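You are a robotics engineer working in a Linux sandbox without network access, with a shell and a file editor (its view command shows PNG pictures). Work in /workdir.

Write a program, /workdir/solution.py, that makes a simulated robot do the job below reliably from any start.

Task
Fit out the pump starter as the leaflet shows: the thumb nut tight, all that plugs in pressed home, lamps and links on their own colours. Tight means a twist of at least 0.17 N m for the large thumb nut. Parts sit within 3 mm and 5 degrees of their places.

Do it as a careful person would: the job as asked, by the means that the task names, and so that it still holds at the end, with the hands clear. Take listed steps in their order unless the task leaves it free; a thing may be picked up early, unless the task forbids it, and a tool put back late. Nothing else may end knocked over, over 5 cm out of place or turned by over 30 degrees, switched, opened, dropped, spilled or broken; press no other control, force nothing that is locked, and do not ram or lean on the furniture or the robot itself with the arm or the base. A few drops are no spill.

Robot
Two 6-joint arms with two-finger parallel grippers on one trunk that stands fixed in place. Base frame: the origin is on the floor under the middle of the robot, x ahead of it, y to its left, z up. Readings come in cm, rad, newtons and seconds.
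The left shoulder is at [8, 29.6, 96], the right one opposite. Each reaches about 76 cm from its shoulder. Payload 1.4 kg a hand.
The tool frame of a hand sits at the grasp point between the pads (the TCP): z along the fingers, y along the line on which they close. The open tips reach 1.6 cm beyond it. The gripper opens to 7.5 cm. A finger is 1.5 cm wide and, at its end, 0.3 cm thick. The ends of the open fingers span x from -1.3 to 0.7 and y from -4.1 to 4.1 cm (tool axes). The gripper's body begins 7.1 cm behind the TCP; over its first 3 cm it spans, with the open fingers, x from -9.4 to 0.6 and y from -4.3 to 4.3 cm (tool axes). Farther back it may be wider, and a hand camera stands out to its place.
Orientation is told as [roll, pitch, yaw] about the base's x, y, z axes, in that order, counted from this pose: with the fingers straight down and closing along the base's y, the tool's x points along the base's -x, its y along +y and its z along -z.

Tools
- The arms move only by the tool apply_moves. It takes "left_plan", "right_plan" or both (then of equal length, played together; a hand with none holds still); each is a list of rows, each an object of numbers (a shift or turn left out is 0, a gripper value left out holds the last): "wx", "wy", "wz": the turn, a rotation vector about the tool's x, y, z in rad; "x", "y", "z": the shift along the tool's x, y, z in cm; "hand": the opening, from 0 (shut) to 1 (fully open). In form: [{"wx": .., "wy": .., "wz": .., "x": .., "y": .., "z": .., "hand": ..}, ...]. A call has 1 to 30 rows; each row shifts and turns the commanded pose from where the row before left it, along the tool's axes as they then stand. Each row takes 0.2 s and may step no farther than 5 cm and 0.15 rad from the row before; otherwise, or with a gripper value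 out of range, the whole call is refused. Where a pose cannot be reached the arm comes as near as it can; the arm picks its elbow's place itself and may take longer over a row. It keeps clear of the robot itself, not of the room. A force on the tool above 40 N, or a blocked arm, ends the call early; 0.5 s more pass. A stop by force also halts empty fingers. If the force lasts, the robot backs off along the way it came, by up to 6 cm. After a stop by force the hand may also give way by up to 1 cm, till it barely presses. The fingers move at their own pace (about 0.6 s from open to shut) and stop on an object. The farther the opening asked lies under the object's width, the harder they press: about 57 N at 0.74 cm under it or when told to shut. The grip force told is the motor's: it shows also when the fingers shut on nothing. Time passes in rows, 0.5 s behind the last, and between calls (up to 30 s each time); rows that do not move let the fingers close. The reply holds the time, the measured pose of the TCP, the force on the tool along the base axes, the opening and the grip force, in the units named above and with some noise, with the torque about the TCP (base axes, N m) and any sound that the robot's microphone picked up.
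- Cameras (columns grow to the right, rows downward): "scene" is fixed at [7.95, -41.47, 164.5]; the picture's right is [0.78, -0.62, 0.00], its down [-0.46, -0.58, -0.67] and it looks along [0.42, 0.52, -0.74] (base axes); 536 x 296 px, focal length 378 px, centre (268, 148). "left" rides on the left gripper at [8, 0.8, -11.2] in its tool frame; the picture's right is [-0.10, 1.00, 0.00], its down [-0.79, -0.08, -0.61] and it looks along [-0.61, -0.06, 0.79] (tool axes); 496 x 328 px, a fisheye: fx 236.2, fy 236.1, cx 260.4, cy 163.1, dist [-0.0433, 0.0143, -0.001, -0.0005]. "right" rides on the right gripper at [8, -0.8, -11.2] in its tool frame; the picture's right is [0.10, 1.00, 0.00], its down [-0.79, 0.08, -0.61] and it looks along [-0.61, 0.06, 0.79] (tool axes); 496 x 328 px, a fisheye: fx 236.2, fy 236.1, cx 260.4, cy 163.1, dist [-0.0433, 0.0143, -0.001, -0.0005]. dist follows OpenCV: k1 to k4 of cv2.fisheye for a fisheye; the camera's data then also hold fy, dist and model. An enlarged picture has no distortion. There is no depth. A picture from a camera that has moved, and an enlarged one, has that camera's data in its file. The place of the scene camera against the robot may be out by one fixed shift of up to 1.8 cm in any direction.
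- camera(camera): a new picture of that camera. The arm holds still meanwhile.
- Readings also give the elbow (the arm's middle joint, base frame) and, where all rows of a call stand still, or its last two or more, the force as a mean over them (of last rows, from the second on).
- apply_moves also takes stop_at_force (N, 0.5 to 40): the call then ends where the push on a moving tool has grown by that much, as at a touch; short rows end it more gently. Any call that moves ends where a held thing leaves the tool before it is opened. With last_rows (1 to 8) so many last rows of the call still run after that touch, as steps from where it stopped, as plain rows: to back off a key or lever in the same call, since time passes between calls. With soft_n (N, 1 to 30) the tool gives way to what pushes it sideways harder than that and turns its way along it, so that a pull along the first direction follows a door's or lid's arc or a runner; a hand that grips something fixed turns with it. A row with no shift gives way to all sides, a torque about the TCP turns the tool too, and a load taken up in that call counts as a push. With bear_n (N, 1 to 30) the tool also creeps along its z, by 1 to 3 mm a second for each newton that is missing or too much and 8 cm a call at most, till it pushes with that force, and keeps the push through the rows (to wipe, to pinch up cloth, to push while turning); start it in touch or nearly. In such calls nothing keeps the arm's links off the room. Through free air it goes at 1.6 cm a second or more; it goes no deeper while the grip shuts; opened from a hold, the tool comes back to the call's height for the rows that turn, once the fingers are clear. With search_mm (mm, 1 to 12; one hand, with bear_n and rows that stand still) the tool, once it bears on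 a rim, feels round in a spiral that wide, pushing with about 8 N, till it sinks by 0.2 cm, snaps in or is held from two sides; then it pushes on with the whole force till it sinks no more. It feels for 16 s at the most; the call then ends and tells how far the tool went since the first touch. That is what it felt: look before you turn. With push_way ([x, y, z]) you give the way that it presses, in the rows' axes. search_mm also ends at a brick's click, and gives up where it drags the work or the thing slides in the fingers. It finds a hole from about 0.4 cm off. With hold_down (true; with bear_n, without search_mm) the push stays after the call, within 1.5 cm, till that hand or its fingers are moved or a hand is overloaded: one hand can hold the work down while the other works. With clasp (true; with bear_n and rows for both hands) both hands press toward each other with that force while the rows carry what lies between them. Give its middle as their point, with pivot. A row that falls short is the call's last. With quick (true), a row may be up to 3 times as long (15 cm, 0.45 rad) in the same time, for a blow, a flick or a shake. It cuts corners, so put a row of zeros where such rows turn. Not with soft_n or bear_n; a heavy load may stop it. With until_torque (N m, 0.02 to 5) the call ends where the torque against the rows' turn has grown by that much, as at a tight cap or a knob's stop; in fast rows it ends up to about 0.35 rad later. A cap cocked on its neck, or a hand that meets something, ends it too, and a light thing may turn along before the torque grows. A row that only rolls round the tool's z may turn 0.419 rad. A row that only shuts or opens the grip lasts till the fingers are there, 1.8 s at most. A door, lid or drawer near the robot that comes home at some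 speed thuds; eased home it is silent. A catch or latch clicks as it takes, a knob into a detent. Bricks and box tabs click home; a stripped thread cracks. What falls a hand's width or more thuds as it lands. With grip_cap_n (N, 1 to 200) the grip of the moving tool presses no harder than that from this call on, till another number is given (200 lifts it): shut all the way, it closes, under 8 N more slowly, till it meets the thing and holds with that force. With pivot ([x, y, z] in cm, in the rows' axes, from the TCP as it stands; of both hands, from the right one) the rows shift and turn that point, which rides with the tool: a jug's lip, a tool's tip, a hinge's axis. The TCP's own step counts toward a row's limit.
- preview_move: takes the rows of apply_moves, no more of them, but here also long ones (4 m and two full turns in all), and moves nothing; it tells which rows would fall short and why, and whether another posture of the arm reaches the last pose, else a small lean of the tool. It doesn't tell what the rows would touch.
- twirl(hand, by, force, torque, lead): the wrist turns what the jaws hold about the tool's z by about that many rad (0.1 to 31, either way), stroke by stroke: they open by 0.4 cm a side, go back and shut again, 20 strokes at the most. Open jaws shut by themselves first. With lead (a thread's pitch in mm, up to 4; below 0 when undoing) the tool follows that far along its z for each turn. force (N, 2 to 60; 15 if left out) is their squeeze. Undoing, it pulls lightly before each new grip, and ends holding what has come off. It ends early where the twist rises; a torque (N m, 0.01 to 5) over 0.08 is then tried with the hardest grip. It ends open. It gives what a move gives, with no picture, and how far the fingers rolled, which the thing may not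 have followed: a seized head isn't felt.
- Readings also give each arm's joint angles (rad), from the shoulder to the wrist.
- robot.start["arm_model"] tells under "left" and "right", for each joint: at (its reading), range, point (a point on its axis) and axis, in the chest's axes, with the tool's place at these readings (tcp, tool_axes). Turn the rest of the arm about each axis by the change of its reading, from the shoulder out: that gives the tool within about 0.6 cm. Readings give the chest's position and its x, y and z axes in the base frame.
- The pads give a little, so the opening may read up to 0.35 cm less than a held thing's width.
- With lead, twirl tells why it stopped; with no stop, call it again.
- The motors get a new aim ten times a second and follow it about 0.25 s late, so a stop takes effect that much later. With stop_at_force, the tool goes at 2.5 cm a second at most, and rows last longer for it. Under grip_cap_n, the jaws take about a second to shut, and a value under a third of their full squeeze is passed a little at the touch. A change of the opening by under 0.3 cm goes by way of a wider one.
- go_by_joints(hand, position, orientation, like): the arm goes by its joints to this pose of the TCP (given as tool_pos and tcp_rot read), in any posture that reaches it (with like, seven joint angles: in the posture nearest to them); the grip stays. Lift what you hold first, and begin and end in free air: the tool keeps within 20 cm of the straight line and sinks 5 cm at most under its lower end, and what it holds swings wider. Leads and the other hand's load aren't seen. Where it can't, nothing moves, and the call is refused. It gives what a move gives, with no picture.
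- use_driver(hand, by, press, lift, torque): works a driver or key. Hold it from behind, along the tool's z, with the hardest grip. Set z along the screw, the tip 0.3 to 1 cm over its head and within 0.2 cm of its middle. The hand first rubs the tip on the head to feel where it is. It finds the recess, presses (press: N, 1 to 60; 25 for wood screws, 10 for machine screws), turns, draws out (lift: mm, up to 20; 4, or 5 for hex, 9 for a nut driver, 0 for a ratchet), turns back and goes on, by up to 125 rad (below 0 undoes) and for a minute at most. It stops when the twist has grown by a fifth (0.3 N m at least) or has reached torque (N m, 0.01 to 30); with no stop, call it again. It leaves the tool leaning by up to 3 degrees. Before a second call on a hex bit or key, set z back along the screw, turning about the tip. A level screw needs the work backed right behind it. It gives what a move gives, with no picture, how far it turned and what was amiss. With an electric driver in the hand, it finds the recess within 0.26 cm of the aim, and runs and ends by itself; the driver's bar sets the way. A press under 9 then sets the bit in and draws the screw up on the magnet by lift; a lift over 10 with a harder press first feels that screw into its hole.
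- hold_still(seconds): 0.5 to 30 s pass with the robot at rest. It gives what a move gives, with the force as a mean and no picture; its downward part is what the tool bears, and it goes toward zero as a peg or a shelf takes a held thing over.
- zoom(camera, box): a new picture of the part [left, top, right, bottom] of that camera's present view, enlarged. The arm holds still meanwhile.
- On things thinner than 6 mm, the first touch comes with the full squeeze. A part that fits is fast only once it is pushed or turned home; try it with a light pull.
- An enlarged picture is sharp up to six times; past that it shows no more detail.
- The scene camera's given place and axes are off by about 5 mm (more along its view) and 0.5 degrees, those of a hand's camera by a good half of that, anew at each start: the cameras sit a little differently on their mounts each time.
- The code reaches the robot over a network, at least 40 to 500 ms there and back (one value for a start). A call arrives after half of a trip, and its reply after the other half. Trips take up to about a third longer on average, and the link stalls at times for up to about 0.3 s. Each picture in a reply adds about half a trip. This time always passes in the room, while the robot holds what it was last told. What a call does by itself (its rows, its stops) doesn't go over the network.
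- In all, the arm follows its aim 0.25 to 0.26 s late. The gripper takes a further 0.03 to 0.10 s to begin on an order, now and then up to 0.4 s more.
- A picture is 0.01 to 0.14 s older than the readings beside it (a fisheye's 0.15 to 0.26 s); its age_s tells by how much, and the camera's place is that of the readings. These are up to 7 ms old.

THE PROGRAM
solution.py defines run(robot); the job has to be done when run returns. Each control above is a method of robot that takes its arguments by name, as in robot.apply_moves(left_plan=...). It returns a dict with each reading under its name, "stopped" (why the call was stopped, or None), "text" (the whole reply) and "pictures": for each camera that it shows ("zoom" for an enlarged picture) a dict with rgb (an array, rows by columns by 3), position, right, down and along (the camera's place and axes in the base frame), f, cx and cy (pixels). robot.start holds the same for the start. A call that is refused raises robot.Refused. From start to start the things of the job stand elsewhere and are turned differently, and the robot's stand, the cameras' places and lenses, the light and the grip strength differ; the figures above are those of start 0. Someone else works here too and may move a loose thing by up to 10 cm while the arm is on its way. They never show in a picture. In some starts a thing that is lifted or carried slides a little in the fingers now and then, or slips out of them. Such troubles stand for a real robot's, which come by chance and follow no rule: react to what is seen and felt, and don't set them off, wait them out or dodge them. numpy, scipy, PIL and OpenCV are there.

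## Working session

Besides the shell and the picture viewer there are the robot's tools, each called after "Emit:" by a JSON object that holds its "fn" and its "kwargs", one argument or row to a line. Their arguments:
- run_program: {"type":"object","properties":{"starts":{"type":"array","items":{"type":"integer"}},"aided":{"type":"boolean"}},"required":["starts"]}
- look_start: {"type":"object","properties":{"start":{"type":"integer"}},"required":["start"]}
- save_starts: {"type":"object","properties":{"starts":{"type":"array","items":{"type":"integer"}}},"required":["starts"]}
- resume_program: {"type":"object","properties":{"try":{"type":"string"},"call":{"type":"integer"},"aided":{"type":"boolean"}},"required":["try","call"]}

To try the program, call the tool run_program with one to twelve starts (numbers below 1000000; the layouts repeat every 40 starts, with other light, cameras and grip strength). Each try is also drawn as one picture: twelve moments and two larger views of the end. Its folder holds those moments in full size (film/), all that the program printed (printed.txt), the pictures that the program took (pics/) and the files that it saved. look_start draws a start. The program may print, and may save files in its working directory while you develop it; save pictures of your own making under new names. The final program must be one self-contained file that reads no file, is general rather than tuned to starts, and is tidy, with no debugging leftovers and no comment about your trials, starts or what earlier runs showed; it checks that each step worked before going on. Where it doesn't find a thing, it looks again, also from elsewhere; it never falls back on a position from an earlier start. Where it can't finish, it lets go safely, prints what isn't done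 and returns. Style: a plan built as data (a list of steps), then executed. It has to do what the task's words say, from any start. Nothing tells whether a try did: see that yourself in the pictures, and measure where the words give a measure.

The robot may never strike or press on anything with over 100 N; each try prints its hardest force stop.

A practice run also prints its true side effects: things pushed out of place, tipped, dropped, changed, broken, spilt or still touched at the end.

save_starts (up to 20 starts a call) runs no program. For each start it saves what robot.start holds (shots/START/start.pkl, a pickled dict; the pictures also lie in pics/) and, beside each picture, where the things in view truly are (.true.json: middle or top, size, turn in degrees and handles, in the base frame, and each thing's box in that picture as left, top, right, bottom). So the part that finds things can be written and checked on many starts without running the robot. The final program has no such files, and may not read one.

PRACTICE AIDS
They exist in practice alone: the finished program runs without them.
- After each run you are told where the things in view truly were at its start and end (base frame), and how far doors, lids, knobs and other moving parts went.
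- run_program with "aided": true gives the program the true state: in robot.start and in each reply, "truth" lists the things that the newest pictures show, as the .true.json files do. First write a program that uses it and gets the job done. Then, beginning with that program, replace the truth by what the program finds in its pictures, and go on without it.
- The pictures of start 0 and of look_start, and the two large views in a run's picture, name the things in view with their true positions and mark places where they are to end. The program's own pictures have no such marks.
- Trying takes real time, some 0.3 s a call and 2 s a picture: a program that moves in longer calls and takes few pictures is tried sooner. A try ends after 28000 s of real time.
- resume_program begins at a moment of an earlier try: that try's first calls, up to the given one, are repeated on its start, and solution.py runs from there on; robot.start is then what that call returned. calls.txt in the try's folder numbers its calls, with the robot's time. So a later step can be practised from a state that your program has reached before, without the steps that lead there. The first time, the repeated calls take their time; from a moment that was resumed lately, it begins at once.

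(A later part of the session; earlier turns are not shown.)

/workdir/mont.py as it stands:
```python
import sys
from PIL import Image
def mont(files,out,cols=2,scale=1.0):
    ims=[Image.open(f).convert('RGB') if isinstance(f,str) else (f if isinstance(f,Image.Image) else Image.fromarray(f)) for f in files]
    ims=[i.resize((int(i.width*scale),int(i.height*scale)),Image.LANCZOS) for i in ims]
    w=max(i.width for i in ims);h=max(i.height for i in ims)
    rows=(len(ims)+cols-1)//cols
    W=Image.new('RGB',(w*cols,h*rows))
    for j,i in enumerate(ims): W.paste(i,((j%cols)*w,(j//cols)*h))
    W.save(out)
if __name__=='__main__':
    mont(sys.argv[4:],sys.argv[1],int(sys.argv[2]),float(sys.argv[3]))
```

```bash
cd /workdir; cat src/f_hand.py src/g_bench.py
```

```text
# ---------------------------------------------------------------- one hand: moves and pictures

FULL_OPENING = 7.5
ROW_KEYS = ("x", "y", "z", "wx", "wy", "wz")


def row_of(six):
    return dict(zip(ROW_KEYS, map(float, six)))


class Hand:
    """Moves one tool by true poses, and takes pictures with its camera."""

    def __init__(self, robot, side):
        self.robot, self.side = robot, side
        self.arm = Arm(robot.start, side)
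        self.errors = PoseErrors(self.arm)
        self.lens = robot.start["pictures"][side]
        self.note(robot.start)
        self.mount = self.told_mount = inv(self.read) @ camera_pose(self.lens)
        self.aim, self.gain = self.read, np.ones(3)
        self.parked = False

    def note(self, reply):
        self.reply = reply
        self.read, self.width = read_pose(reply, self.side), reply[self.side + "_width"]

    @property
    def pose(self):
        return self.errors.true(self.read)

    @property
    def camera(self):
        return self.pose @ self.mount

    @property
    def force(self):
        return np.array(self.reply.get(self.side + "_mean force", self.reply[self.side + "_force"]))

    def reading_for(self, target):
        return self.errors.reads(target[None])[0]

    def play(self, rows, **options):
        """Plays rows, 30 to a call; returns why it was stopped, if it was."""
        self.parked = False
        for first in range(0, len(rows), 30):
            self.note(self.robot.apply_moves(**{self.side + "_plan": rows[first:first + 30]}, **options))
            if self.reply["stopped"]:
                self.aim = self.read
                return self.reply["stopped"]
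            for row in rows[first:first + 30]:
                self.aim = self.aim @ nudge([row.get(key, 0.0) for key in ROW_KEYS])
        return None

    def aim_at(self, aims, **options):
        return self.play([row_of(six_of(inv(first) @ second)) for first, second in zip([self.aim, *aims], aims)], **options)

    def shift(self, six, step=1.0, **options):
        """Moves the aim by a shift and a rotation vector, both along the room's axes."""
        return self.aim_at(between(self.aim, offset_by(self.aim, six), step, 0.12), **options)

    def move(self, target, step=1.0, **options):
        return self.shift(difference(self.read, self.reading_for(target)), step, **options)

    def follow(self, route):
        """Passes through the poses, resting a moment at each so as not to cut the corners."""
        tools = [tool for pair in zip([self.pose, *route], route) for tool in between(*pair, 2.5, 0.12) + [pair[1]]]
        lead = difference(self.read, self.aim)
        return self.aim_at(offset_by(self.errors.reads(np.array(tools)), np.linspace(lead, 0 * lead, len(tools))))

    def settle(self, target, sideways=0.05, height=0.12, angle=0.6 * DEG, tries=12):
        """Creeps up on the target against the joints' friction; tells whether it got within the bounds."""
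        goal, start, asked = self.reading_for(target), self.read, np.zeros(6)
        for _ in range(tries):
            error = difference(self.read, goal)
            if norm(error[:2]) < sideways and abs(error[2]) < height and norm(error[3:]) < angle:
                return True
            if norm((asked - difference(start, self.read))[:3]) > 2.0:
                break
            step = error * (0.5 + 0.4 * min(1.0, norm(error[:3])))
            asked += step
            if self.shift(step):
                break
        return False

    def shoulder_way(self):
        """Where the tool goes for each cm that the shoulder alone lowers it."""
        way = self.arm.jacobians(self.read[None])[0][0, :3, 1]
        return way / -way[2]

    def swing(self, rise, step):
        """Rises or sinks by the shoulder alone, the other joints staying stuck, till it is there or is held up."""
        goal = self.read[2, 3] + rise
        for _ in range(8):
            if (goal - self.read[2, 3]) * rise <= 0:
                break
            self.aim_at([self.arm.bent(self.aim, np.array([0, -math.copysign(step, rise), 0, 0, 0, 0]))])

    def bear(self, base, point, force, torque=(0, 0, 0)):
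        """Aims so far beyond `base`, an aim that exerts nothing, that the tool pushes with this force."""
        aim = self.arm.bent(base, self.arm.give(self.read, point, force, torque))
        return self.aim_at(between(self.aim, aim, 1.2, 0.05))

    def open_to(self, width):
        self.play([{"hand": float(np.clip(width / FULL_OPENING, 0, 1))}])

    def look(self, point, half):
        """An enlarged picture about a point of the camera frame, `half` pixels of the lens to each side."""
        lens, sideways = self.lens, max(norm(point[:2]), 1e-6)
        angle = math.atan2(sideways, point[2])
        bent = angle * (1 + sum(k * angle ** (2 * n + 2) for n, k in enumerate(lens["dist"])))
        middle = np.array([lens["cx"], lens["cy"]]) + lens["f"] * bent * np.asarray(point[:2]) / sideways
        middle = np.clip(middle, half, np.array(lens["rgb"].shape[1::-1]) - half)
        box = [int(value) for value in np.r_[middle - half, middle + half]]
        data = self.robot.zoom(camera=self.side, box=box)["pictures"]["zoom"]
        self.read = camera_pose(data) @ inv(self.told_mount)
        return Picture(data, self.gain)

    def look_at(self, place, radius):
        """A picture that takes in a ball of this radius about a place in the room."""
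        point = carry(inv(self.camera), place)
        return self.look(point, np.clip(self.lens["f"] * math.atan2(radius, norm(point)), 45, 160))

    def gripper_view(self):
        """The gripper's bodies with their poses in the camera frame."""
        return [(fingers_at(self.width), inv(self.mount)), (PALM, inv(self.mount))]

    def find_mount(self):
        """Measures from the fingertips how the camera really sits on the gripper."""
        doubt = doubt_about(self.mount, 0.3, 0.3 * DEG)
        for width, half in ((FULL_OPENING, 85), (3.0, 48)):
            self.open_to(width)
            picture = self.look(carry(inv(self.mount), (0, 0, 0.3)), half)
            fit = fit_pose([picture], fingers_at(self.width), inv(self.mount), doubt, strides=(8, 6, 4, 2, 1, 1))
            LOG("mount", self.side, round(fit.quality, 2), fit.count, six_of(inv(self.told_mount) @ inv(fit.pose)))  # DEV
            if fit.quality > 0.45:
                self.mount, doubt = inv(fit.pose), 4 * fit.doubt + doubt_about(np.eye(4), 0.02, 0.03 * DEG)
        self.open_to(FULL_OPENING)


# ---------------------------------------------------------------- what is where

CELL = 0.2
GRID_ORIGIN = np.array([5.0, -60.0])
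GRID_SHAPE = (500, 600)
GOOD_FIT = 0.5
LOOKOUTS = [("left", 34, 20, 0), ("right", 34, -10, 0), ("left", 38, 26, 15), ("right", 40, -16, -5),
            ("left", 40, 12, -12), ("right", 38, -4, 15), ("left", 30, 16, 0), ("right", 30, -14, -15)]


def cells_of(points):
    cells = ((points[..., :2] - GRID_ORIGIN) / CELL + 0.5).astype(np.int32)
    return np.clip(cells[..., 0], 0, GRID_SHAPE[0] - 1), np.clip(cells[..., 1], 0, GRID_SHAPE[1] - 1)


def disc(radius):
    size = 2 * round(radius / CELL) + 1
    return cv2.getStructuringElement(cv2.MORPH_ELLIPSE, (size, size))


def levelled(frame, like):
    """The frame set down the way that `like` rests, keeping its own place and heading."""
    change = frame[:3, :3] @ like[:3, :3].T
    heading = math.atan2(change[1, 0] - change[0, 1], change[0, 0] + change[1, 1])
    return pose(turn([0, 0, heading]) @ like[:3, :3], np.r_[frame[:2, 3], like[2, 3]])


class Bench:
    """The things on the table as last seen, and the ways of seeing them."""

    def __init__(self, robot):
        self.things = make_kit()
        self.board = self.things["board"]
        self.hands = {side: Hand(robot, side) for side in ("left", "right")}
        self.table_votes = np.zeros(GRID_SHAPE, np.float32)

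    @property
    def level(self):
        return self.board.local[2, 3]

    def riders(self, thing):
        return [other for other in self.things.values() if other.holder is thing]

    def assembly(self, thing):
        return joined(thing.body, *(moved(rider.body, rider.local) for rider in self.riders(thing)))

    def known(self, *without):
        return [thing for thing in self.things.values() if thing not in without and thing.pose is not None]

    def surroundings(self, hand, *without):
        """Whatever else the hand's camera may see, with poses in the camera frame."""
        cam_room = inv(hand.camera)
        return [(thing.body, cam_room @ thing.pose) for thing in self.known(*without)] + hand.gripper_view()

    def fit(self, hand, pictures, thing, guess, shift, angle, strides=COARSE):
        """Fits a thing, with all that is on it, near a pose in the room; the doubts count along the room's axes."""
        doubt = doubt_about(pose(guess[:3, :3].T), shift, angle)
        return fit_pose(pictures, self.assembly(thing), inv(hand.camera) @ guess, doubt,
                        self.surroundings(hand, thing, *self.riders(thing)), strides)

    def accept(self, hand, thing, fit, like, expected=False):
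        """Places a thing that rests like the given pose, and learns from it where the hand truly is."""
        seen = levelled(hand.camera @ fit.pose, like)
        change = difference(seen, like)
        expected = expected and norm(change[:2]) < 2.5 and abs(change[5]) < 6 * DEG
        shift, yaw = (5.0, 1.0) if not expected else (0.0, 0.0) if thing is self.board else (0.5, 3 * DEG)
        doubt = 4 * fit.doubt + doubt_about(pose(seen[:3, :3].T), [shift, shift, 0.03], [0.1 * DEG, 0.1 * DEG, yaw])
        lever = adjoint(hand.mount @ fit.pose)
        hand.errors.learn(hand.read, (like if expected else seen) @ inv(hand.mount @ fit.pose), lever @ doubt @ lever.T)
        if shift:
            thing.local = levelled(hand.camera @ fit.pose, like)

    def track(self, hand, picture, thing, shift=0.6, angle=2 * DEG):
        """Measures a thing that stands about where it was; tells whether it is there."""
        for strides in (COARSE, (16, 12, 8) + COARSE):
            fit = self.fit(hand, [picture], thing, thing.local, [shift, shift, 0.6 * shift], [angle, angle, 2 * angle], strides)
            LOG("track", hand.side, thing.name, round(fit.quality, 2), fit.count, difference(thing.local, hand.camera @ fit.pose))  # DEV
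            SHOW([picture], self.assembly(thing), fit, self.surroundings(hand, thing, *self.riders(thing)), thing.name)  # DEV
            if fit.quality > GOOD_FIT and fit.count > 12:
                self.accept(hand, thing, fit, thing.local, True)
                return True
            shift *= 2
        return False

    def prominence(self, hand, picture, thing):
        """How many samples of a thing's edges should show in the picture; none if most of it is out of sight."""
        body, frame = self.assembly(thing), inv(hand.camera) @ thing.pose
        count = len(visible_edges(picture, body, frame, self.surroundings(hand, thing, *self.riders(thing))).points)
        whole = len(body_edges(body, inv(frame)[:3, 3], 7.0 / picture.f).points)
        return count if count > 20 and count > min(0.6 * whole, 0.15 * whole + 90) else 0

    def review(self, hand, picture):
        """Measures again all that should show in the picture, and looks for what is not where it was."""
        placed = [thing for thing in self.things.values() if thing.holder is None and thing.local is not None]
        for count, thing in sorted(((self.prominence(hand, picture, t), t) for t in placed), key=lambda item: -item[0]):
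            if count and not self.track(hand, picture, thing) and thing is not self.board:
                thing.local = None
        for thing in self.missing():
            self.search(hand, picture, thing)

    def missing(self):
        return [thing for thing in self.things.values() if thing.holder is None and thing.local is None]

    def search(self, hand, picture, thing):
        """Looks for a thing anywhere on the table in one picture; tells whether it was found."""
        body = self.assembly(thing)
        hidden = covered(picture, self.surroundings(hand, thing, *self.riders(thing)), 0.15)
        rests = yaws(1 if getattr(thing, "is_round", False) else int(18 + 3.5 * radius_of(body)))
        unsure = not hand.errors.sightings
        levels = [self.level] if self.board.local is not None else hand.arm.base[2] - np.arange(13, 32, 6)
        guesses = sorted((guess for level in levels
                          for guess in search_plane(picture, hand.camera, body, rests, level, hidden)),
                         key=lambda guess: -guess[0])[:4]
        shift, angle = (2.5, 5 * DEG) if unsure else ([1, 1, 0.3], np.array([0.7, 0.7, 8]) * DEG)
        fits = [(self.fit(hand, [picture], thing, guess, shift, angle, (4, 3, 2, 2, 1, 1)), score, guess)
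                for score, guess in guesses if score > 0.5]
        LOG("search", hand.side, thing.name, [(round(float(s), 2), round(float(f.quality), 2), f.count, g[:3, 3].round(1).tolist()) for f, s, g in fits])  # DEV
        fits = [entry for entry in fits if entry[0].quality > GOOD_FIT and entry[0].count > 8]
        if not fits:
            return False
        fit, _, guess = max(fits, key=lambda entry: entry[0].quality + entry[1])
        SHOW([picture], body, fit, self.surroundings(hand, thing, *self.riders(thing)), thing.name)  # DEV
        if self.board.local is None:
            seen = hand.pose @ hand.mount @ fit.pose
            tilt = turn_vector(levelled(seen, guess)[:3, :3] @ seen[:3, :3].T)
            seen = offset_by(hand.pose, np.r_[0, 0, 0, tilt]) @ hand.mount @ fit.pose
            guess = raised(guess, seen[2, 3] - guess[2, 3])
            thing.local = levelled(seen, guess)
        if thing is self.board and unsure:
            lever = adjoint(hand.mount @ fit.pose)
            hand.errors.learn(hand.read, thing.local @ inv(hand.mount @ fit.pose), 4 * lever @ fit.doubt @ lever.T)
        else:
            self.accept(hand, thing, fit, guess)
        return True

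    def balance(self, hand, picture):
        """Sets the hand's colour gains by the table, which fills most of the upper part of a lookout's picture."""
        rgb = picture.smooth[:picture.size[1] // 2:3, ::3].reshape(-1, 3)
        features = colour_features(rgb) * [1, 1, 0.25]
        middle = np.median(features, 0)
        for _ in range(4):
            near = norm(features - middle, axis=1) < 0.08
            middle = np.median(features[near], 0) if near.any() else middle
        hand.gain = TABLE_RGB / np.median(rgb[near] if near.any() else rgb, 0)
        picture.set_gain(hand.gain)

    def map_table(self, hand, picture):
        grid = np.stack(np.meshgrid(*map(np.arange, GRID_SHAPE), indexing="ij"), -1) * CELL + GRID_ORIGIN
        pixels = picture.pixels(carry(inv(hand.camera), np.dstack([grid, np.full(GRID_SHAPE, self.level)])))
        self.table_votes = np.maximum(self.table_votes, sample(picture.material(TABLE, 2.0), pixels) * picture.shows(pixels))

    def table_area(self):
        """The cells inside the outline of all that was seen as table top."""
        bare = cv2.morphologyEx((self.table_votes > 0.5).astype(np.uint8), cv2.MORPH_OPEN, disc(1.0))
        outline = max(cv2.findContours(bare, cv2.RETR_EXTERNAL, cv2.CHAIN_APPROX_SIMPLE)[0], key=cv2.contourArea)
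        return cv2.fillConvexPoly(np.zeros_like(bare), cv2.convexHull(outline), 1)

    def take_stock(self, hand):
        """From a lookout: measures the board and whatever else is in view."""
        picture = hand.look(np.array([0, -0.18, 1.0]), 120)
        if not hand.errors.sightings:
            self.balance(hand, picture)
            if not self.search(hand, picture, self.board):
                return
        self.review(hand, picture)
        self.map_table(hand, picture)
```

```bash
cd /workdir; cat src/h_plan.py src/i_job.py; cat devpre.py x1.py build.py
```

```text
# ---------------------------------------------------------------- room to move, and ways to hold a part

def skin(body, spacing):
    """Points all over the body's solids, about `spacing` apart."""
    found = []
    for solid in body.solids:
        for corners in solid.points[ConvexHull(solid.points).simplices]:
            count = math.ceil(norm(corners - np.roll(corners, 1, 0), axis=1).max() / spacing * 2)
            low, high = np.triu_indices(count + 1)
            found.append(np.c_[low, high - low, count - high] / count @ corners)
    points = np.concatenate(found)
    return points[np.unique((points / spacing).round(), axis=0, return_index=True)[1]]


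def gripper_probes():
    """Points on the gripper: x, y, z, 1, the share of the opening by which they move, and a margin."""
    fingers = fingers_at(0)
    fingers = np.r_[np.concatenate([solid.points for solid in fingers.solids]), skin(fingers, 0.8)]
    bulk = skin(joined(PALM, CAMERA_STALK), 1.9)
    return np.r_[np.c_[fingers, np.ones(len(fingers)), np.sign(fingers[:, 1]) / 2, np.clip(-0.1 * fingers[:, 2], 0, 1)],
                 np.c_[bulk, np.tile([1, 0, 0.8], (len(bulk), 1))]]


PROBES = gripper_probes()
LINE_OF_SIGHT = np.linspace([8, 0, -11.2, 1, 0, 0], [2.2, 0, 0.2, 1, 0, 0], 14)


def probe_places(tools, widths, probes=PROBES):
    frames = np.concatenate([tools[:, :3], tools[:, :3, 1:2] * np.reshape(widths, (-1, 1, 1))], 2)
    return (np.float32(frames).reshape(-1, 5) @ np.float32(probes[:, :5]).T).reshape(len(tools), 3, -1).transpose(0, 2, 1)


class Terrain:
    """The height of whatever stands on the table, grown sideways by several radii."""
    RADII = (0.0, 0.2, 0.4, 0.8, 1.2, 2.0)

    def __init__(self, ground, things):
        heights = ground.copy()
        for thing in things:
            for solid in thing.body.solids:
                points = carry(thing.pose, solid.points)
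                flat = (points[:, None, :2] + ring_of(0, 0, solid.bevel, 8)).reshape(-1, 2)
                outline = cv2.convexHull(((flat - GRID_ORIGIN)[:, ::-1] * 16 / CELL).astype(np.int32))
                patch = cv2.fillConvexPoly(np.zeros(GRID_SHAPE, np.uint8), outline, 1, shift=4)
                heights[patch > 0] = np.maximum(heights[patch > 0], points[:, 2].max() + solid.bevel)
        self.layers = np.dstack([cv2.dilate(heights, disc(radius)) for radius in self.RADII])

    def clearance(self, tools, widths, probes=PROBES):
        """For each tool pose, how far the probes stay from everything; below zero where they cut in."""
        gaps = []
        for first in range(0, len(tools), 500):
            points = probe_places(tools[first:first + 500], np.broadcast_to(widths, len(tools))[first:first + 500], probes)
            above = points[..., 2:] - self.layers[cells_of(points)]
            aside = np.hypot(np.maximum(above[..., 1:], 0), np.float32(self.RADII[1:]) - CELL / 2)
            aside[above[..., 1:] >= above[..., :-1]] = np.inf
            gaps.append((np.minimum(above[..., 0], aside.min(-1)) - probes[:, 5]).min(1))
        return np.concatenate(gaps)


Grasps = namedtuple("Grasps", "tools widths costs")


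def grasps_of(part):
    """All tool poses in the part's frame at which only the pads touch it."""
    found = []
    for pinch in part.pinches:
        for axis in [pinch.axis] if part.is_round else [pinch.axis, -pinch.axis]:
            down = unit(axis * axis[2] - UP)
            for angle in np.arange(-180, 180, 5) * DEG:
                rotation = np.c_[np.cross(axis, down), axis, down] @ turn([0, angle, 0])
                found += [(pose(rotation, pinch.centre - rotation[:, 2] * (FINGER_END - depth)), pinch.width,
                           pinch.cost + 0.6 * (max(pinch.depths) - depth)) for depth in pinch.depths]
    tools, widths, costs = map(np.array, zip(*found))
    points = probe_places(tools, widths + 0.1)
    free = (np.min([solid.gap(points) for solid in part.body.solids], 0) > 0.3 * PROBES[:, 5] - 0.03).all(1)
    return Grasps(tools[free], widths[free], costs[free])


def resting_poses(part):
    """The ways in which the part can lie on a level plane, its middle above the origin."""
    points = np.concatenate([(solid.points[:, None] + solid.bevel * np.r_[np.eye(3), -np.eye(3)]).reshape(-1, 3)
                             for solid in part.body.solids])
    sizes = [ConvexHull(solid.points).volume for solid in part.body.solids]
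    middle = np.average([solid.centre for solid in part.body.solids], 0, sizes)
    planes, found = ConvexHull(points).equations, []
    for plane in planes:
        normal, height = plane[:3], -(plane[:3] @ middle + plane[3])
        stands = (planes[:, :3] @ (middle + height * normal) + planes[:, 3]).max() < 1e-3
        same = (abs(normal[2] - other[2]) < 0.2 if part.is_round else normal @ other > 0.9 for other, _ in found)
        if stands and not any(same):
            rotation = Rotation.align_vectors([-UP], [normal])[0].as_matrix()
            found.append((normal, pose(rotation, height * UP - rotation @ middle)))
    return [frame for _, frame in found]


def strain(hand, tools):
    """How awkward each true tool pose is for the arm; inf beyond its reach."""
    reach, spare = hand.arm.slack(hand.errors.reads(tools, 2))
    cost = 2 * np.exp(-np.maximum(reach, 0)) + 2 * np.exp(-8 * np.maximum(spare, 0))
    return np.where((reach > 0.35) & (spare > 0.06), cost, np.inf)


def stance_costs(hand, terrain, tools, widths, lift):
    """The cost of working at each tool pose, coming down from `lift` above it."""
    tilts = np.arccos(np.clip(-tools[:, 2, 2], -1, 1))
    costs = np.where(tilts < 75 * DEG, (tilts / (60 * DEG)) ** 2, np.inf)
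    for height in (0, lift):
        alive = np.isfinite(costs)
        if alive.any():
            costs[alive] += strain(hand, raised(tools[alive], height)) / 2
    alive = np.isfinite(costs)
    if alive.any():
        gaps = terrain.clearance(tools[alive], np.broadcast_to(widths, len(tools))[alive])
        costs[alive] += np.where(gaps > 0.05, 4 * np.maximum(0.8 - gaps, 0) ** 2, np.inf)
        costs[alive] += np.clip(0.3 - 0.5 * terrain.clearance(tools[alive], 0, LINE_OF_SIGHT), 0, 1)
    return costs


def best_stances(hand, terrain, frame, spins, grasps, lift, wanted=True):
    """For each wanted grasp of a part at this pose: the cost of the best stance, and which spin gives it."""
    wanted = np.broadcast_to(wanted, len(grasps.tools))
    tools = np.concatenate([frame @ upright(0, 0, 0, spin.angle) @ grasps.tools[wanted] for spin in spins])
    widths = np.concatenate([grasps.widths[wanted] + 1.0 + spin.wider for spin in spins])
    costs = np.tile([[spin.cost] for spin in spins], len(wanted)) + np.where(wanted, 0, np.inf)
    costs[:, wanted] += stance_costs(hand, terrain, tools, widths, lift).reshape(len(spins), -1)
    return costs.min(0), costs.argmin(0)


Move = namedtuple("Move", "cost hand stance width opening")
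Stop = namedtuple("Stop", "place lift onward")


class Route:
    """Finds the grasps that take a part to its seat, if need be by way of places where it is taken anew."""
    REGRASP = 1.5

    def __init__(self, part, hands, terrain, seat, stopovers):
        self.part, self.hands, self.terrain, self.stopovers = part, hands, terrain, stopovers
        self.grasps = grasps_of(part)
        self.stops = [Stop(seat, part.travel, 0.0)]

    def stances(self, frame, spins, lift, wanted):
        """Costs and spins, with a row for each hand and a column for each grasp."""
        wanted = np.broadcast_to(wanted, (len(self.hands), len(self.grasps.costs)))
        found = [best_stances(hand, self.terrain, frame, spins, self.grasps, lift, row)
                 for hand, row in zip(self.hands, wanted)]
        return [np.array(field) for field in zip(*found)]

    def onward(self, wanted=True):
        return self.grasps.costs + np.min([self.stances(stop.place, self.part.set_down, stop.lift + 1.5, wanted)[0]
                                           + stop.onward for stop in self.stops], 0)

    def deepen(self):
        """Allows for one more change of grasp."""
        onward = self.onward()
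        costs = [(self.stances(place, self.part.take_up, 3.0, np.isfinite(onward))[0] + onward).min()
                 for place in self.stopovers]
        self.stops[1:] = [Stop(place, 0.0, cost + self.REGRASP)
                          for place, cost in zip(self.stopovers, costs) if np.isfinite(cost)]

    def taking(self, changes=3):
        """How to take the part from where it lies."""
        first, spins = self.stances(self.part.pose, self.part.take_up, 3.0, True)
        total = first + self.onward(np.isfinite(first))
        for count in range(1, changes + 1):
            if total.min() < 4 * count or not np.isfinite(first).any():
                break
            self.deepen()
            total = first + self.onward(np.isfinite(first))
        side, best = np.unravel_index(total.argmin(), total.shape)
        spin, width = self.part.take_up[spins[side, best]], self.grasps.widths[best]
        return Move(total.min(), self.hands[side], upright(0, 0, 0, spin.angle) @ self.grasps.tools[best],
                    width, width + 1.0 + spin.wider)

    def placing(self, changes=3):
        """Where to put the part as it now sits in the fingers, and with which spin."""
        part, hand = self.part, self.part.holder
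        grasp = Grasps(inv(part.local)[None], np.array([hand.width]), np.zeros(1))
        for _ in range(changes + 1):
            found = [best_stances(hand, self.terrain, stop.place, part.set_down, grasp, stop.lift + 1.5)
                     for stop in self.stops]
            total = [cost[0] + stop.onward for (cost, _), stop in zip(found, self.stops)]
            best = int(np.argmin(total))
            LOG("placing", best, total[best], len(total))  # DEV
            if np.isfinite(total[best]):
                return self.stops[best], upright(0, 0, 0, part.set_down[found[best][1][0]].angle)
            self.deepen()
        raise Trouble("there is no place for it as it sits in the fingers")


def find_path(hand, terrain, target, probes):
    """Tool poses to pass through on the way to the target, clear of everything and within reach."""
    def detour(frame, lift, pull):
        return upright(*(pull * unit(hand.arm.base[:2] - frame[:2, 3])), lift) @ frame

    start, best = hand.pose, (np.inf, None)
    halfway = (start[:3, 3] + target[:3, 3]) / 2 - hand.arm.base
    heading = math.atan2(halfway[1], halfway[0])
    home = upright(*hand.arm.base[:2], 0, heading) @ pose(tool_rotation(0, 25 * DEG), (40, 0, hand.arm.base[2]))
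    routes = [[target]]
    for lift, pull in itertools.product((2, 5, 9, 13), (0, 2, 5, 10)):
        highest = max(start[2, 3], target[2, 3])
        for rises in ((lift, lift), (lift - 2 + highest - start[2, 3], lift - 2 + highest - target[2, 3])):
            out, back = detour(start, rises[0], pull), detour(target, rises[1], pull)
            routes += [[out, back, target]] + [[out, home, back, target]] * (pull in (0, 5))
    wanted = np.minimum(terrain.clearance(np.array([start, target]), hand.width, probes) - 0.2, 2.0)
    for route in routes:
        tools = np.array([step for pair in zip([start, *route], route) for step in between(*pair, 1.5, 0.12)])
        way = np.cumsum(norm(np.diff(np.r_[start[None], tools][:, :3, 3], axis=0), axis=1))
        cost = 0.02 * way[-1] + 0.005 * len(tools) + 0.1 * len(route)
        if cost < best[0]:
            cost += strain(hand, tools).mean() / 2
        if cost < best[0]:
            room = np.minimum(2.0, np.minimum(wanted[0] + 0.25 * way, wanted[1] + 0.25 * (way[-1] - way)))
            cost += 3 * np.maximum(room - terrain.clearance(tools, hand.width, probes), 0).max()
        if cost < best[0]:
            best = cost, route
    if best[1] is None:
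        raise Trouble("the arm has no way there")
    LOG("path", hand.side, len(best[1]), round(best[0], 2))  # DEV
    return best[1]


# ---------------------------------------------------------------- handling the parts

LOOKOUT_HEIGHT, LOOKOUT_PITCH = 12.0, 22 * DEG


def points_of(thing):
    return carry(thing.pose, np.concatenate([solid.points for solid in thing.body.solids]))


def ball_of(thing, margin):
    """The middle of a thing, and a radius that takes it in with a margin."""
    points = points_of(thing)
    middle = (points.min(0) + points.max(0)) / 2
    return middle, norm(points - middle, axis=1).max() + margin


class Fitter(Bench):
    """Takes the parts from where they lie to where they belong."""

    def terrain(self, *without):
        things = [thing for thing in self.known(*without) if not isinstance(thing.holder, Hand)]
        return Terrain(np.full(GRID_SHAPE, self.level if things else 0, np.float32), things)

    def travel(self, hand, target):
        """Takes the hand to a pose by a free way, with the other one parked."""
        for other in self.hands.values():
            if other is not hand and not other.parked:
                self.park(other)
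        self.go(hand, target)

    def go(self, hand, target):
        loads = [carry(part.local, skin(part.body, 0.8)) for part in self.riders(hand)]
        probes = np.concatenate([PROBES] + [np.c_[load, np.tile([1, 0, 0], (len(load), 1))] for load in loads])
        if hand.follow(find_path(hand, self.terrain(), target, probes)):
            raise Trouble("the hand was stopped on its way")

    def park(self, hand):
        self.go(hand, pose(tool_rotation(0, 12 * DEG), hand.arm.base + [21, 0, 5]))
        hand.parked = True

    def survey(self, least=0):
        """Visits lookouts, at least so many, until every loose thing is found."""
        for count, (side, x, y, yaw) in enumerate(LOOKOUTS):
            if count >= least and not self.missing():
                return
            hand = self.hands[side]
            self.travel(hand, pose(tool_rotation(yaw * DEG, LOOKOUT_PITCH), (x, y, hand.arm.base[2] + LOOKOUT_HEIGHT)))
            if hand.mount is hand.told_mount:
                hand.find_mount()
            self.take_stock(hand)

    def stopovers(self, part, terrain):
        """Poses in which the part may be left for a moment: on bare table, or laid across two empty sockets."""
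        middle = carry(self.board.pose, (-12, 0, 0))
        grid = np.stack(np.meshgrid(np.arange(-8, 5, 2.0), np.arange(-20, 21, 2.0), [0]), -1).reshape(-1, 3) + middle
        bare = (terrain.layers[..., 0] < self.level + 0.1) & (self.table_area() > 0)
        room = cv2.distanceTransform(bare.astype(np.uint8), cv2.DIST_L2, 3)[cells_of(grid)] * CELL
        rating = np.minimum(room, 7) - 0.15 * norm(grid - middle, axis=1)
        spots = []
        for index in np.argsort(-rating):
            if room[index] > radius_of(part.body) + 1 and all(norm(grid[index] - spot) > 5 for spot in spots):
                spots.append(grid[index])
        rests = [spin @ rest for rest in resting_poses(part)
                 for spin in yaws(1 if part.is_round and abs(rest[2, 2]) > 0.9 else 8)]
        places = [upright(*spot) @ rest for spot in spots[:3] for rest in rests]
        if radius_of(part.body) > 4:
            empty = [other.seat[:3, 3] for other in self.things.values()
                     if isinstance(other, Part) and other.seat[2, 3] == SOCKET_TOP and other.holder is not self.board]
            places = places[:len(rests)] + [self.board.pose @ upright(*(a + b) / 2, math.atan2(a[0] - b[0], b[1] - a[1]))
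                                            for a, b in itertools.permutations(empty, 2) if b[1] > a[1] and norm(a - b) < 5.5]
        return places

    def route(self, part):
        terrain = self.terrain(part)
        return Route(part, list(self.hands.values()), terrain, self.board.pose @ part.seat, self.stopovers(part, terrain))

    def locate(self, hand, picture, part):
        """Measures a part that rests on another thing; tells whether it is there."""
        fit = self.fit(hand, [picture], part, part.pose, [0.3, 0.3, 0.1], np.array([1, 1, 5]) * DEG)
        LOG("locate", part.name, round(fit.quality, 2), fit.count, difference(part.pose, hand.camera @ fit.pose))  # DEV
        SHOW([picture], part.body, fit, self.surroundings(hand, part), part.name)  # DEV
        if fit.quality > GOOD_FIT:
            part.local = levelled(inv(part.holder.pose) @ hand.camera @ fit.pose, part.local)
        return fit.quality > GOOD_FIT

    def inspect_grip(self, hand, part, shift, angle, picture=None):
        """Measures how the part sits between the fingers."""
        picture = picture or hand.look_at(*ball_of(part, 0.8))
        doubt = doubt_about(inv(part.local), [shift, 0.05, shift], [1.5 * DEG, angle, 1.5 * DEG])
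        others = self.surroundings(hand, part)
        fit = fit_pose([picture], part.body, inv(hand.mount) @ part.local, doubt, others)
        LOG("grip", part.name, round(fit.quality, 2), fit.count, difference(part.local, hand.mount @ fit.pose), "sd", np.sqrt(fit.doubt.diagonal()))  # DEV
        SHOW([picture], part.body, fit, others, "grip")  # DEV
        if fit.quality < 0.4:
            raise Trouble("it is not in the fingers")
        part.local = hand.mount @ fit.pose

    def sight(self, hand, part, closely=False):
        """Measures the held part against the board."""
        picture = hand.look_at(*ball_of(part, 5.5))
        if not self.track(hand, picture, self.board):
            raise Trouble("the board is not in sight")
        self.inspect_grip(hand, part, 0.2, 4 * DEG, None if closely else picture)

    def approach(self, part):
        """Brings a hand over the part, planning anew until the plan agrees with what the hand sees there."""
        above = None
        for _ in range(4):
            self.survey()
            if part.pose is None:
                raise Trouble("it is nowhere to be seen")
            route = self.route(part)
            move = route.taking()
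            LOG("taking", part.name, move.cost, move.hand.side, len(route.stops), six_of(part.pose @ move.stance))  # DEV
            if not np.isfinite(move.cost):
                raise Trouble("no grasp leads to its place")
            hand, tool = move.hand, part.pose @ move.stance
            change = difference(tool, above) if above is not None and not hand.parked else np.full(6, np.inf)
            if norm(change[:3]) < 2.5 and norm(change[3:]) < 25 * DEG:
                return route, move
            above = tool
            self.travel(hand, self.viewpoint(hand, raised(tool, points_of(part)[:, 2].max() + 5.5 - tool[2, 3])))
            hand.open_to(FULL_OPENING)
            self.review(hand, hand.look_at(*ball_of(part, 11.0)))
            if part.holder is not None and part.pose is not None:
                pass
        raise Trouble("it does not stay in one place")

    def viewpoint(self, hand, tool):
        """The pose itself, or one drawn back toward the shoulder as far as reach demands."""
        for pull in np.arange(0, 8, 0.5):
            drawn = upright(*(pull * unit(hand.arm.base[:2] - tool[:2, 3]))) @ tool
            if strain(hand, drawn[None])[0] < 1.2:
                return drawn
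        return tool

    def take(self, part, move):
        hand = move.hand

        def stance(height):
            return raised(part.pose @ move.stance, height)

        hover = points_of(part)[:, 2].max() + 2.2 - stance(0)[2, 3]
        hand.open_to(min(move.opening + 0.4, FULL_OPENING))
        hand.settle(stance(hover), 0.3, 0.7, 2 * DEG)
        hand.move(stance(0.7), 0.7)
        hand.settle(stance(0.3), 0.25, 0.4, 2 * DEG)
        picture = hand.look_at(*ball_of(part, 4.0))
        if not (self.track(hand, picture, part) if part.holder is None else
                self.track(hand, picture, part.holder) and self.locate(hand, picture, part)):
            raise Trouble("it is not where it was")
        LOG("settled", hand.settle(stance(0), 0.1, 0.1, 1 * DEG), difference(stance(0), hand.pose))  # DEV
        held, start = inv(hand.pose) @ part.pose, hand.pose
        hand.open_to(0)
        LOG("closed", hand.width, move.width, hand.reply[hand.side + "_grip_force"], difference(start, hand.pose))  # DEV
        if abs(hand.width - move.width + 0.1) > 0.5:
            raise Trouble("the fingers did not close on it")
        part.holder, part.local = hand, held
        hand.swing(0.15, 0.01)
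        LOG("swung", difference(start, hand.pose))  # DEV
        hand.move(raised(start, 3.0), 0.4)
        LOG("lifted", difference(start, hand.pose))  # DEV
        self.inspect_grip(hand, part, 0.3, 6 * DEG)

    def plug(self, hand, part, place, most):
        def entry(height):
            return upright(*(-height * hand.shoulder_way())) @ raised(place, part.travel - 0.05) @ inv(part.local)

        hand.settle(entry(0.5), 0.15, 0.25, 1.5 * DEG)
        self.sight(hand, part, True)
        LOG("lined up", hand.settle(entry(0.25), 0.07, 0.15, 0.8 * DEG), difference(place, part.pose))  # DEV
        lead = difference(hand.read, hand.aim)
        hand.swing(place[2, 3] + part.travel - 0.15 - part.pose[2, 3], 0.007)
        LOG("lowered", difference(place, part.pose))  # DEV
        for force in range(4, most + 1, 4):
            base = offset_by(hand.reading_for(raised(place, part.pose[2, 3] - place[2, 3]) @ inv(part.local)), lead)
            hand.bear(base, (hand.read @ part.local)[:3, 3], -force * UP)
            LOG("press", force, difference(place, part.pose), hand.force, hand.reply[hand.side + "_torque"])  # DEV
            if "snap" in hand.reply["text"]:
                break
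        hand.bear(offset_by(hand.read, lead), hand.read[:3, 3], 0 * UP)
        LOG("eased", difference(place, part.pose))  # DEV
        self.sight(hand, part)
        LOG("at", difference(place, part.pose))  # DEV
import pickle, time, traceback
np.set_printoptions(suppress=True,precision=3,linewidth=200)
class Log:
    me=None
    def __init__(s,robot):
        Log.me=s; s.r=robot; s.start=robot.start; s.Refused=robot.Refused; s.log=[('start',{},s.slim(robot.start))]; s.t0=time.time(); s.shown=0; s.pics=0
    def slim(s,r):
        d={k:v for k,v in r.items() if k not in('pictures',)}
        d['pictures']={c:{k:v for k,v in p.items() if k!='rgb'} for c,p in r.get('pictures',{}).items()}
        return d
    def __getattr__(s,n):
        def f(**k):
            r=getattr(s.r,n)(**k); s.log.append((n,k,s.slim(r)))
            if r.get('stopped'): LOG('STOPPED',r['stopped'])
            extra=[l for l in r['text'].split('\n') if n!='zoom' and not l.startswith(('clock','left_','right_','chest','left joints','right joints'))]
            if extra: LOG('SAID',extra)
            return r
        return f
    def save(s): pickle.dump(s.log,open('log.pkl','wb'))
LINES=[]
def LOG(*a):
    m=Log.me
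    line=(f'[{len(m.log)-1} {time.time()-m.t0:.0f}s] ' if m else '')+' '.join(str(round(float(x),3)) if isinstance(x,(float,np.floating)) else str(x) for x in a)
    LINES.append(line)
    if ECHO: print(line)
ECHO=False
def overlay(pc,items,others=(),scale=1):
    im=cv2.resize(pc.rgb,None,fx=scale,fy=scale,interpolation=cv2.INTER_CUBIC)
    for body,T in items:
        e=visible_edges(pc,body,T,others,6.)
        if not len(e.points): continue
        _,px,n=project_edges(pc,e,T); d,w=find_edges(pc,px,n,e.colours,1)
        for p,dd,ww in zip(px,d,w):
            cv2.circle(im,tuple(np.round(((p+.5)*scale-.5)*8).astype(int)),6,(0,255,0) if abs(dd)<1.8 and ww>.12 else (255,0,255),-1,cv2.LINE_AA,3)
    return im
SHOWING=True
def SHOW(pictures,body,fit,others,name):
    m=Log.me
    if m and SHOWING:
        m.shown+=1
        cv2.imwrite(f'fit_{len(m.log)-1:04d}_{name.replace(" ","_")}.jpg',overlay(pictures[0],[(body,fit.pose)],others)[...,::-1],[1,88])
def dev_run(body):
    def run(robot):
        r=Log(robot)
        try: body(r)
        except Exception: LOG(traceback.format_exc()); print(traceback.format_exc()[-600:])
        finally:
            r.save(); open('lines.txt','w').write('\n'.join(LINES)+'\n')
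    return run
def body(r):
    f=Fitter(r); f.survey(4)
    for name in ('run capacitor','start capacitor','first fuse carrier','second fuse carrier','green lamp','blue link'):
        part=f.things[name]; route,move=f.approach(part); hand=move.hand
        f.take(part,move); stop,spin=route.placing(); place=stop.place@spin
        f.travel(hand,raised(place,part.travel+2)@inv(part.local)); f.sight(hand,part)
        f.plug(hand,part,place,12 if 'cap' in name else 24)
        hand.open_to(move.width+1.0); LOG('opened',difference(place,part.pose))
        part.holder,part.local=f.board,part.seat
        hand.move(raised(hand.pose,4),0.8)
        picture=hand.look_at(*ball_of(part,4))
        f.track(hand,picture,f.board)
        fit=f.fit(hand,[picture],part,part.pose,0.3,4*DEG); LOG('seated?',fit.quality,fit.count,difference(part.pose,hand.camera@fit.pose))
run=dev_run(body)
import sys,glob,re
src=''.join(open(f).read() for f in sorted(glob.glob('/workdir/src/[a-y]_*.py')))
if len(sys.argv)>1:
    src+='\n\n'+open('/workdir/devpre.py').read()+'\n'+''.join(open(f).read() for f in sys.argv[1:])
else:
    src=''.join(l for l in src.splitlines(True) if not l.rstrip().endswith('# DEV'))
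compile(src,'s','exec');open('/workdir/solution.py','w').write(src)
```

```bash
cd /workdir; cut -c1-260 runs/011_start1/lines.txt; echo ------; cut -c1-260 runs/011_start2/lines.txt | tail -50; ls runs/011_start1 runs/011_start2
```

```text
[0 0s] path right 1 0.55
[1 1s] path left 1 0.64
[4 4s] mount left 0.98 126 [-0.333 -0.093 -0.121  0.    -0.     0.001]
[6 6s] mount left 0.71 145 [-0.381 -0.065 -0.179  0.002  0.003  0.002]
[8 17s] search left board [(0.78, 0.92, 183, [58.4, 7.7, 71.0]), (0.55, 0.92, 183, [62.6, 5.6, 65.0]), (0.53, 0.91, 181, [53.8, 10.4, 77.0])]
[8 17s] track left board 0.92 182 [-0.166  0.066  0.125  0.015  0.011  0.007]
[8 19s] search left fuse block [(0.77, 0.77, 101, [48.8, 31.3, 73.4]), (0.6, 0.36, 39, [47.8, 31.4, 73.4]), (0.53, 0.25, 25, [41.7, 31.8, 73.4]), (0.52, 0.34, 32, [40.5, 30.5, 73.4])]
[8 20s] search left lamp block []
[8 21s] search left strap rest [(1.08, 0.84, 41, [65.7, -17.6, 73.4]), (1.08, 0.78, 38, [65.7, -17.6, 73.4]), (0.74, 0.82, 40, [66.2, -16.1, 73.4]), (0.69, 0.78, 38, [66.2, -16.1, 73.4])]
[8 21s] search left start capacitor [(0.79, 0.81, 22, [61.5, 26.4, 73.4])]
[8 21s] search left run capacitor [(0.84, 0.95, 20, [70.4, 24.5, 73.4]), (0.72, 0.62, 13, [68.7, 24.3, 73.4]), (0.61, 0.5, 11, [72.1, 24.7, 73.4]), (0.6, 0.65, 13, [67.0, 24.1, 73.4])]
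[8 21s] search left thumb nut [(1.2, 1.0, 14, [57.4, -17.2, 73.4]), (0.76, 0.36, 4, [37.8, -4.8, 73.4]), (0.68, 0.36, 5, [44.8, -4.0, 73.4]), (0.57, 0.27, 3, [36.4, -3.7, 73.4])]
[8 21s] path left 1 0.63
[9 28s] path right 1 0.84
[12 31s] mount right 0.95 130 [ 0.143  0.375 -0.463 -0.    -0.    -0.005]
[14 33s] mount right 0.9 190 [ 0.148  0.393 -0.394  0.001 -0.    -0.006]
[16 38s] search right board [(0.92, 0.97, 182, [62.9, 9.2, 73.4])]
[16 38s] track right board 0.97 186 [ 0.062  0.037 -0.054  0.008  0.006  0.009]
[16 38s] track right strap rest 0.87 47 [ 0.145 -0.398  0.078  0.     0.003 -0.002]
[16 40s] search right lamp block [(1.01, 0.94, 112, [41.8, -11.0, 73.4]), (0.63, 0.46, 57, [41.8, -11.0, 73.4])]
[16 40s] path right 1 0.8
[17 45s] path left 1 0.68
[19 47s] track left board 0.93 155 [-1.025  0.081 -0.145  0.008  0.011  0.003]
[19 48s] track left fuse block 0.75 106 [-0.189 -0.029  0.249  0.009  0.004 -0.005]
[19 48s] track left start capacitor 0.83 24 [-0.182 -0.015 -0.037  0.     0.001  0.   ]
[19 48s] track left run capacitor 0.91 21 [-0.144 -0.026 -0.039  0.002 -0.001  0.   ]
[19 48s] path left 1 0.68
[20 50s] path right 1 0.79
[22 53s] track right board 0.95 168 [ 0.103  0.167 -0.064  0.005  0.004  0.005]
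[22 53s] track right lamp block 0.95 83 [ 0.01   0.079 -0.037 -0.001  0.005 -0.   ]
[22 53s] track right strap rest 0.85 50 [0.056 0.008 0.022 0.    0.001 0.005]
[22 53s] taking run capacitor 2.456 left 1 [69.842 24.405 78.672 -0.095  2.267  0.044]
[22 53s] path right 1 0.75
[23 55s] path left 1 1.18
[26 60s] track left run capacitor 0.57 24 [ 0.163  0.868 -0.028 -0.004  0.002  0.003]
[26 60s] taking run capacitor 2.456 left 1 [69.985 24.665 78.672 -0.295  2.253  0.138]
[31 65s] track left run capacitor 0.78 62 [0.68  0.062 0.886 0.009 0.011 0.004]
[33 66s] settled True [ 0.069 -0.017 -0.086 -0.001 -0.003 -0.001]
[34 67s] closed 3.38 3.5 50.5 [ 0.035 -0.053  0.04  -0.     0.     0.   ]
[38 71s] swung [-0.057 -0.089  0.248  0.001  0.005 -0.001]
[39 73s] lifted [-0.148 -0.032  2.767  0.002  0.008  0.001]
[40 74s] grip run capacitor 0.7 107 [-0.142  0.041 -0.132 -0.007 -0.014  0.012] sd [0.028 0.013 0.015 0.004 0.014 0.025]
[40 74s] placing 0 2.418 1
[40 74s] path left 3 1.84
[42 80s] track left board 0.88 220 [ 0.217  0.359 -0.445  0.002  0.016 -0.002]
[42 80s] grip run capacitor 0.76 34 [-0.001 -0.01  -0.036  0.001  0.003 -0.002] sd [0.103 0.051 0.04  0.012 0.034 0.026]
[46 85s] track left board 0.95 277 [ 1.048 -0.04   0.875 -0.006 -0.02   0.005]
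[47 87s] grip run capacitor 0.65 87 [ 0.022 -0.004  0.02   0.     0.009 -0.001] sd [0.029 0.015 0.013 0.004 0.013 0.025]
[49 89s] lined up False [ 0.219  0.286  1.317  0.009 -0.     0.011]
[50 90s] lowered [ 0.877  0.087  2.15   0.002 -0.03   0.007]
[51 92s] press 4 [ 0.939 -0.076  2.556 -0.001 -0.042  0.   ] [-2.1 -0.8  1.4] [-0.21, -0.03, -0.07]
[52 94s] press 8 [ 0.404  0.141  1.844  0.008 -0.016  0.001] [ 4.4 -1.4  5.1] [-0.06, -0.01, -0.06]
[53 95s] press 12 [-0.475  0.403 -0.754  0.032  0.024  0.001] [ 2.4 -1.4  7.9] [-0.18, -0.17, 0.04]
[54 98s] eased [-0.733  0.341 -1.495  0.028  0.033 -0.009]
[55 100s] track left board 0.91 289 [-0.403  0.131 -1.015  0.001  0.018  0.005]
[55 100s] grip run capacitor 0.36 12 [ 0.056 -0.066 -0.06   0.008  0.012 -0.01 ] sd [0.244 0.102 0.074 0.02  0.05  0.026]
[55 100s] Traceback (most recent call last):
  File "solution.py", line 1566, in run
    try: body(r)
         ~~~~^^^
  File "solution.py", line 1578, in body
    f.plug(hand,part,place,12 if 'cap' in name else 24)
    ~~~~~~^^^^^^^^^^^^^^^^^^^^^^^^^^^^^^^^^^^^^^^^^^^^^
  File "solution.py", line 1518, in plug
    self.sight(hand, part)
    ~~~~~~~~~~^^^^^^^^^^^^
  File "solution.py", line 1438, in sight
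    self.inspect_grip(hand, part, 0.2, 4 * DEG, None if closely else picture)
    ~~~~~~~~~~~~~~~~~^^^^^^^^^^^^^^^^^^^^^^^^^^^^^^^^^^^^^^^^^^^^^^^^^^^^^^^^
  File "solution.py", line 1430, in inspect_grip
    raise Trouble("it is not in the fingers")
<run_path>.Trouble: it is not in the fingers

------
[41 74s] path left 3 1.59
[43 79s] track left board 0.87 213 [-0.165 -0.437  0.111 -0.004  0.007 -0.006]
[43 80s] grip run capacitor 0.78 36 [0.039 0.004 0.022 0.    0.005 0.   ] sd [0.146 0.125 0.041 0.032 0.036 0.025]
[54 89s] track left board 0.91 224 [ 0.154 -0.06   0.119 -0.002 -0.002 -0.001]
[55 91s] grip run capacitor 0.57 60 [-0.002 -0.004 -0.066  0.002  0.018 -0.   ] sd [0.048 0.043 0.013 0.012 0.014 0.024]
[59 95s] lined up True [ 0.038 -0.014  1.994  0.005  0.003  0.001]
[66 101s] lowered [-0.072 -0.147  1.623 -0.009  0.005 -0.008]
[67 102s] press 4 [-0.117  0.132  0.953  0.006  0.001  0.001] [ 6.9 -1.3 -0.4] [-0.11, -0.02, -0.01]
[68 103s] press 8 [-0.128  0.298  0.013  0.026  0.003  0.009] [-4.  -0.9  3.9] [0.01, -0.11, 0.0]
[69 105s] press 12 [-0.194  0.371 -0.127  0.017  0.001  0.011] [ 3.1  0.1 10.6] [0.21, 0.02, 0.03]
[70 107s] eased [ 0.053  0.196  0.329  0.006 -0.021  0.004]
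[71 108s] track left board 0.9 249 [ 0.072  0.147  0.028 -0.004 -0.001  0.   ]
[71 108s] grip run capacitor 0.68 21 [ 0.107  0.016 -0.03  -0.001  0.016  0.002] sd [0.227 0.222 0.071 0.037 0.04  0.025]
[71 108s] at [-0.06   0.261  0.107  0.024 -0.017  0.003]
[72 109s] opened [-0.017  0.109  0.238  0.023 -0.018  0.002]
[74 112s] track left board 0.84 250 [ 0.064  0.095  0.17   0.002 -0.003  0.002]
[74 112s] seated? 0.706 36 [ 0.015  0.05   0.16  -0.014 -0.     0.   ]
[74 112s] taking start capacitor 1.21 left 1 [58.203 39.759 78.773 -0.166  2.351  0.069]
[74 112s] path left 3 1.06
[77 117s] track left start capacitor 0.78 38 [-0.106 -0.02   0.004  0.005  0.006  0.001]
[77 118s] taking start capacitor 1.209 left 1 [58.15  39.696 78.773 -0.373  2.332  0.154]
[82 123s] track left start capacitor 0.69 59 [ 0.268 -0.228 -0.27   0.002  0.007  0.002]
[88 126s] settled True [ 0.064  0.04  -0.01   0.002  0.     0.003]
[89 127s] closed 3.9 4.0 52.4 [ 0.028 -0.01   0.003  0.    -0.003 -0.001]
[94 132s] swung [-0.047 -0.01   0.501 -0.001  0.002 -0.003]
[95 133s] lifted [-0.13  -0.036  3.036  0.    -0.003 -0.001]
[96 134s] grip start capacitor 0.61 80 [-0.006  0.045 -0.091 -0.006  0.027 -0.001] sd [0.061 0.015 0.019 0.005 0.013 0.024]
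[96 134s] placing 0 0.668 1
[96 135s] path left 1 0.65
[98 138s] track left board 0.85 187 [-0.053 -0.214  0.082 -0.001  0.002 -0.   ]
[98 138s] grip start capacitor 0.83 39 [-0.062  0.025  0.088 -0.003 -0.004  0.003] sd [0.182 0.061 0.053 0.013 0.039 0.026]
[102 141s] track left board 0.84 183 [-0.067 -0.062 -0.024 -0.     0.002 -0.002]
[103 142s] grip start capacitor 0.32 32 [ 0.168 -0.026 -0.325  0.001  0.068  0.01 ] sd [0.102 0.026 0.014 0.005 0.014 0.025]
[103 142s] Traceback (most recent call last):
  File "solution.py", line 1566, in run
    try: body(r)
         ~~~~^^^
  File "solution.py", line 1578, in body
    f.plug(hand,part,place,12 if 'cap' in name else 24)
    ~~~~~~^^^^^^^^^^^^^^^^^^^^^^^^^^^^^^^^^^^^^^^^^^^^^
  File "solution.py", line 1505, in plug
    self.sight(hand, part, True)
    ~~~~~~~~~~^^^^^^^^^^^^^^^^^^
  File "solution.py", line 1438, in sight
    self.inspect_grip(hand, part, 0.2, 4 * DEG, None if closely else picture)
    ~~~~~~~~~~~~~~~~~^^^^^^^^^^^^^^^^^^^^^^^^^^^^^^^^^^^^^^^^^^^^^^^^^^^^^^^^
  File "solution.py", line 1430, in inspect_grip
    raise Trouble("it is not in the fingers")
<run_path>.Trouble: it is not in the fingers

runs/011_start1:
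calls.txt
film
film.png
fit_0008_board.jpg
fit_0008_fuse_block.jpg
fit_0008_run_capacitor.jpg
fit_0008_start_capacitor.jpg
fit_0008_strap_rest.jpg
fit_0008_thumb_nut.jpg
fit_0016_board.jpg
fit_0016_lamp_block.jpg
fit_0016_strap_rest.jpg
fit_0019_board.jpg
fit_0019_fuse_block.jpg
fit_0019_run_capacitor.jpg
fit_0019_start_capacitor.jpg
fit_0022_board.jpg
fit_0022_lamp_block.jpg
fit_0022_strap_rest.jpg
fit_0026_run_capacitor.jpg
fit_0031_run_capacitor.jpg
fit_0040_grip.jpg
fit_0042_board.jpg
fit_0042_grip.jpg
fit_0046_board.jpg
fit_0047_grip.jpg
fit_0055_board.jpg
fit_0055_grip.jpg
lines.txt
log.pkl
pics
printed.txt
solution.py

runs/011_start2:
calls.txt
film
film.png
fit_0008_board.jpg
fit_0008_fuse_block.jpg
fit_0008_run_capacitor.jpg
fit_0008_start_capacitor.jpg
fit_0008_strap_rest.jpg
fit_0008_thumb_nut.jpg
fit_0016_board.jpg
fit_0016_lamp_block.jpg
fit_0016_strap_rest.jpg
fit_0019_board.jpg
fit_0019_fuse_block.jpg
fit_0019_run_capacitor.jpg
fit_0019_start_capacitor.jpg
fit_0022_board.jpg
fit_0022_lamp_block.jpg
fit_0022_strap_rest.jpg
fit_0026_run_capacitor.jpg
fit_0032_run_capacitor.jpg
fit_0041_grip.jpg
fit_0043_board.jpg
fit_0043_grip.jpg
fit_0054_board.jpg
fit_0055_grip.jpg
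fit_0071_board.jpg
fit_0071_grip.jpg
fit_0074_board.jpg
fit_0077_start_capacitor.jpg
fit_0082_start_capacitor.jpg
fit_0096_grip.jpg
fit_0098_board.jpg
fit_0098_grip.jpg
fit_0102_board.jpg
fit_0103_grip.jpg
lines.txt
log.pkl
pics
printed.txt
solution.py
```

```bash
cd /workdir; python mont.py v/a.png 4 0.7 runs/011_start1/fit_00{31_run_capacitor,42_board,46_board,55_grip}.jpg runs/011_start2/fit_0{096_grip,102_board,103_grip,071_board}.jpg; python -c "
import cv2;print(cv2.imread('/workdir/v/a.png').shape)"
```

```text
(694, 1388, 3)
```

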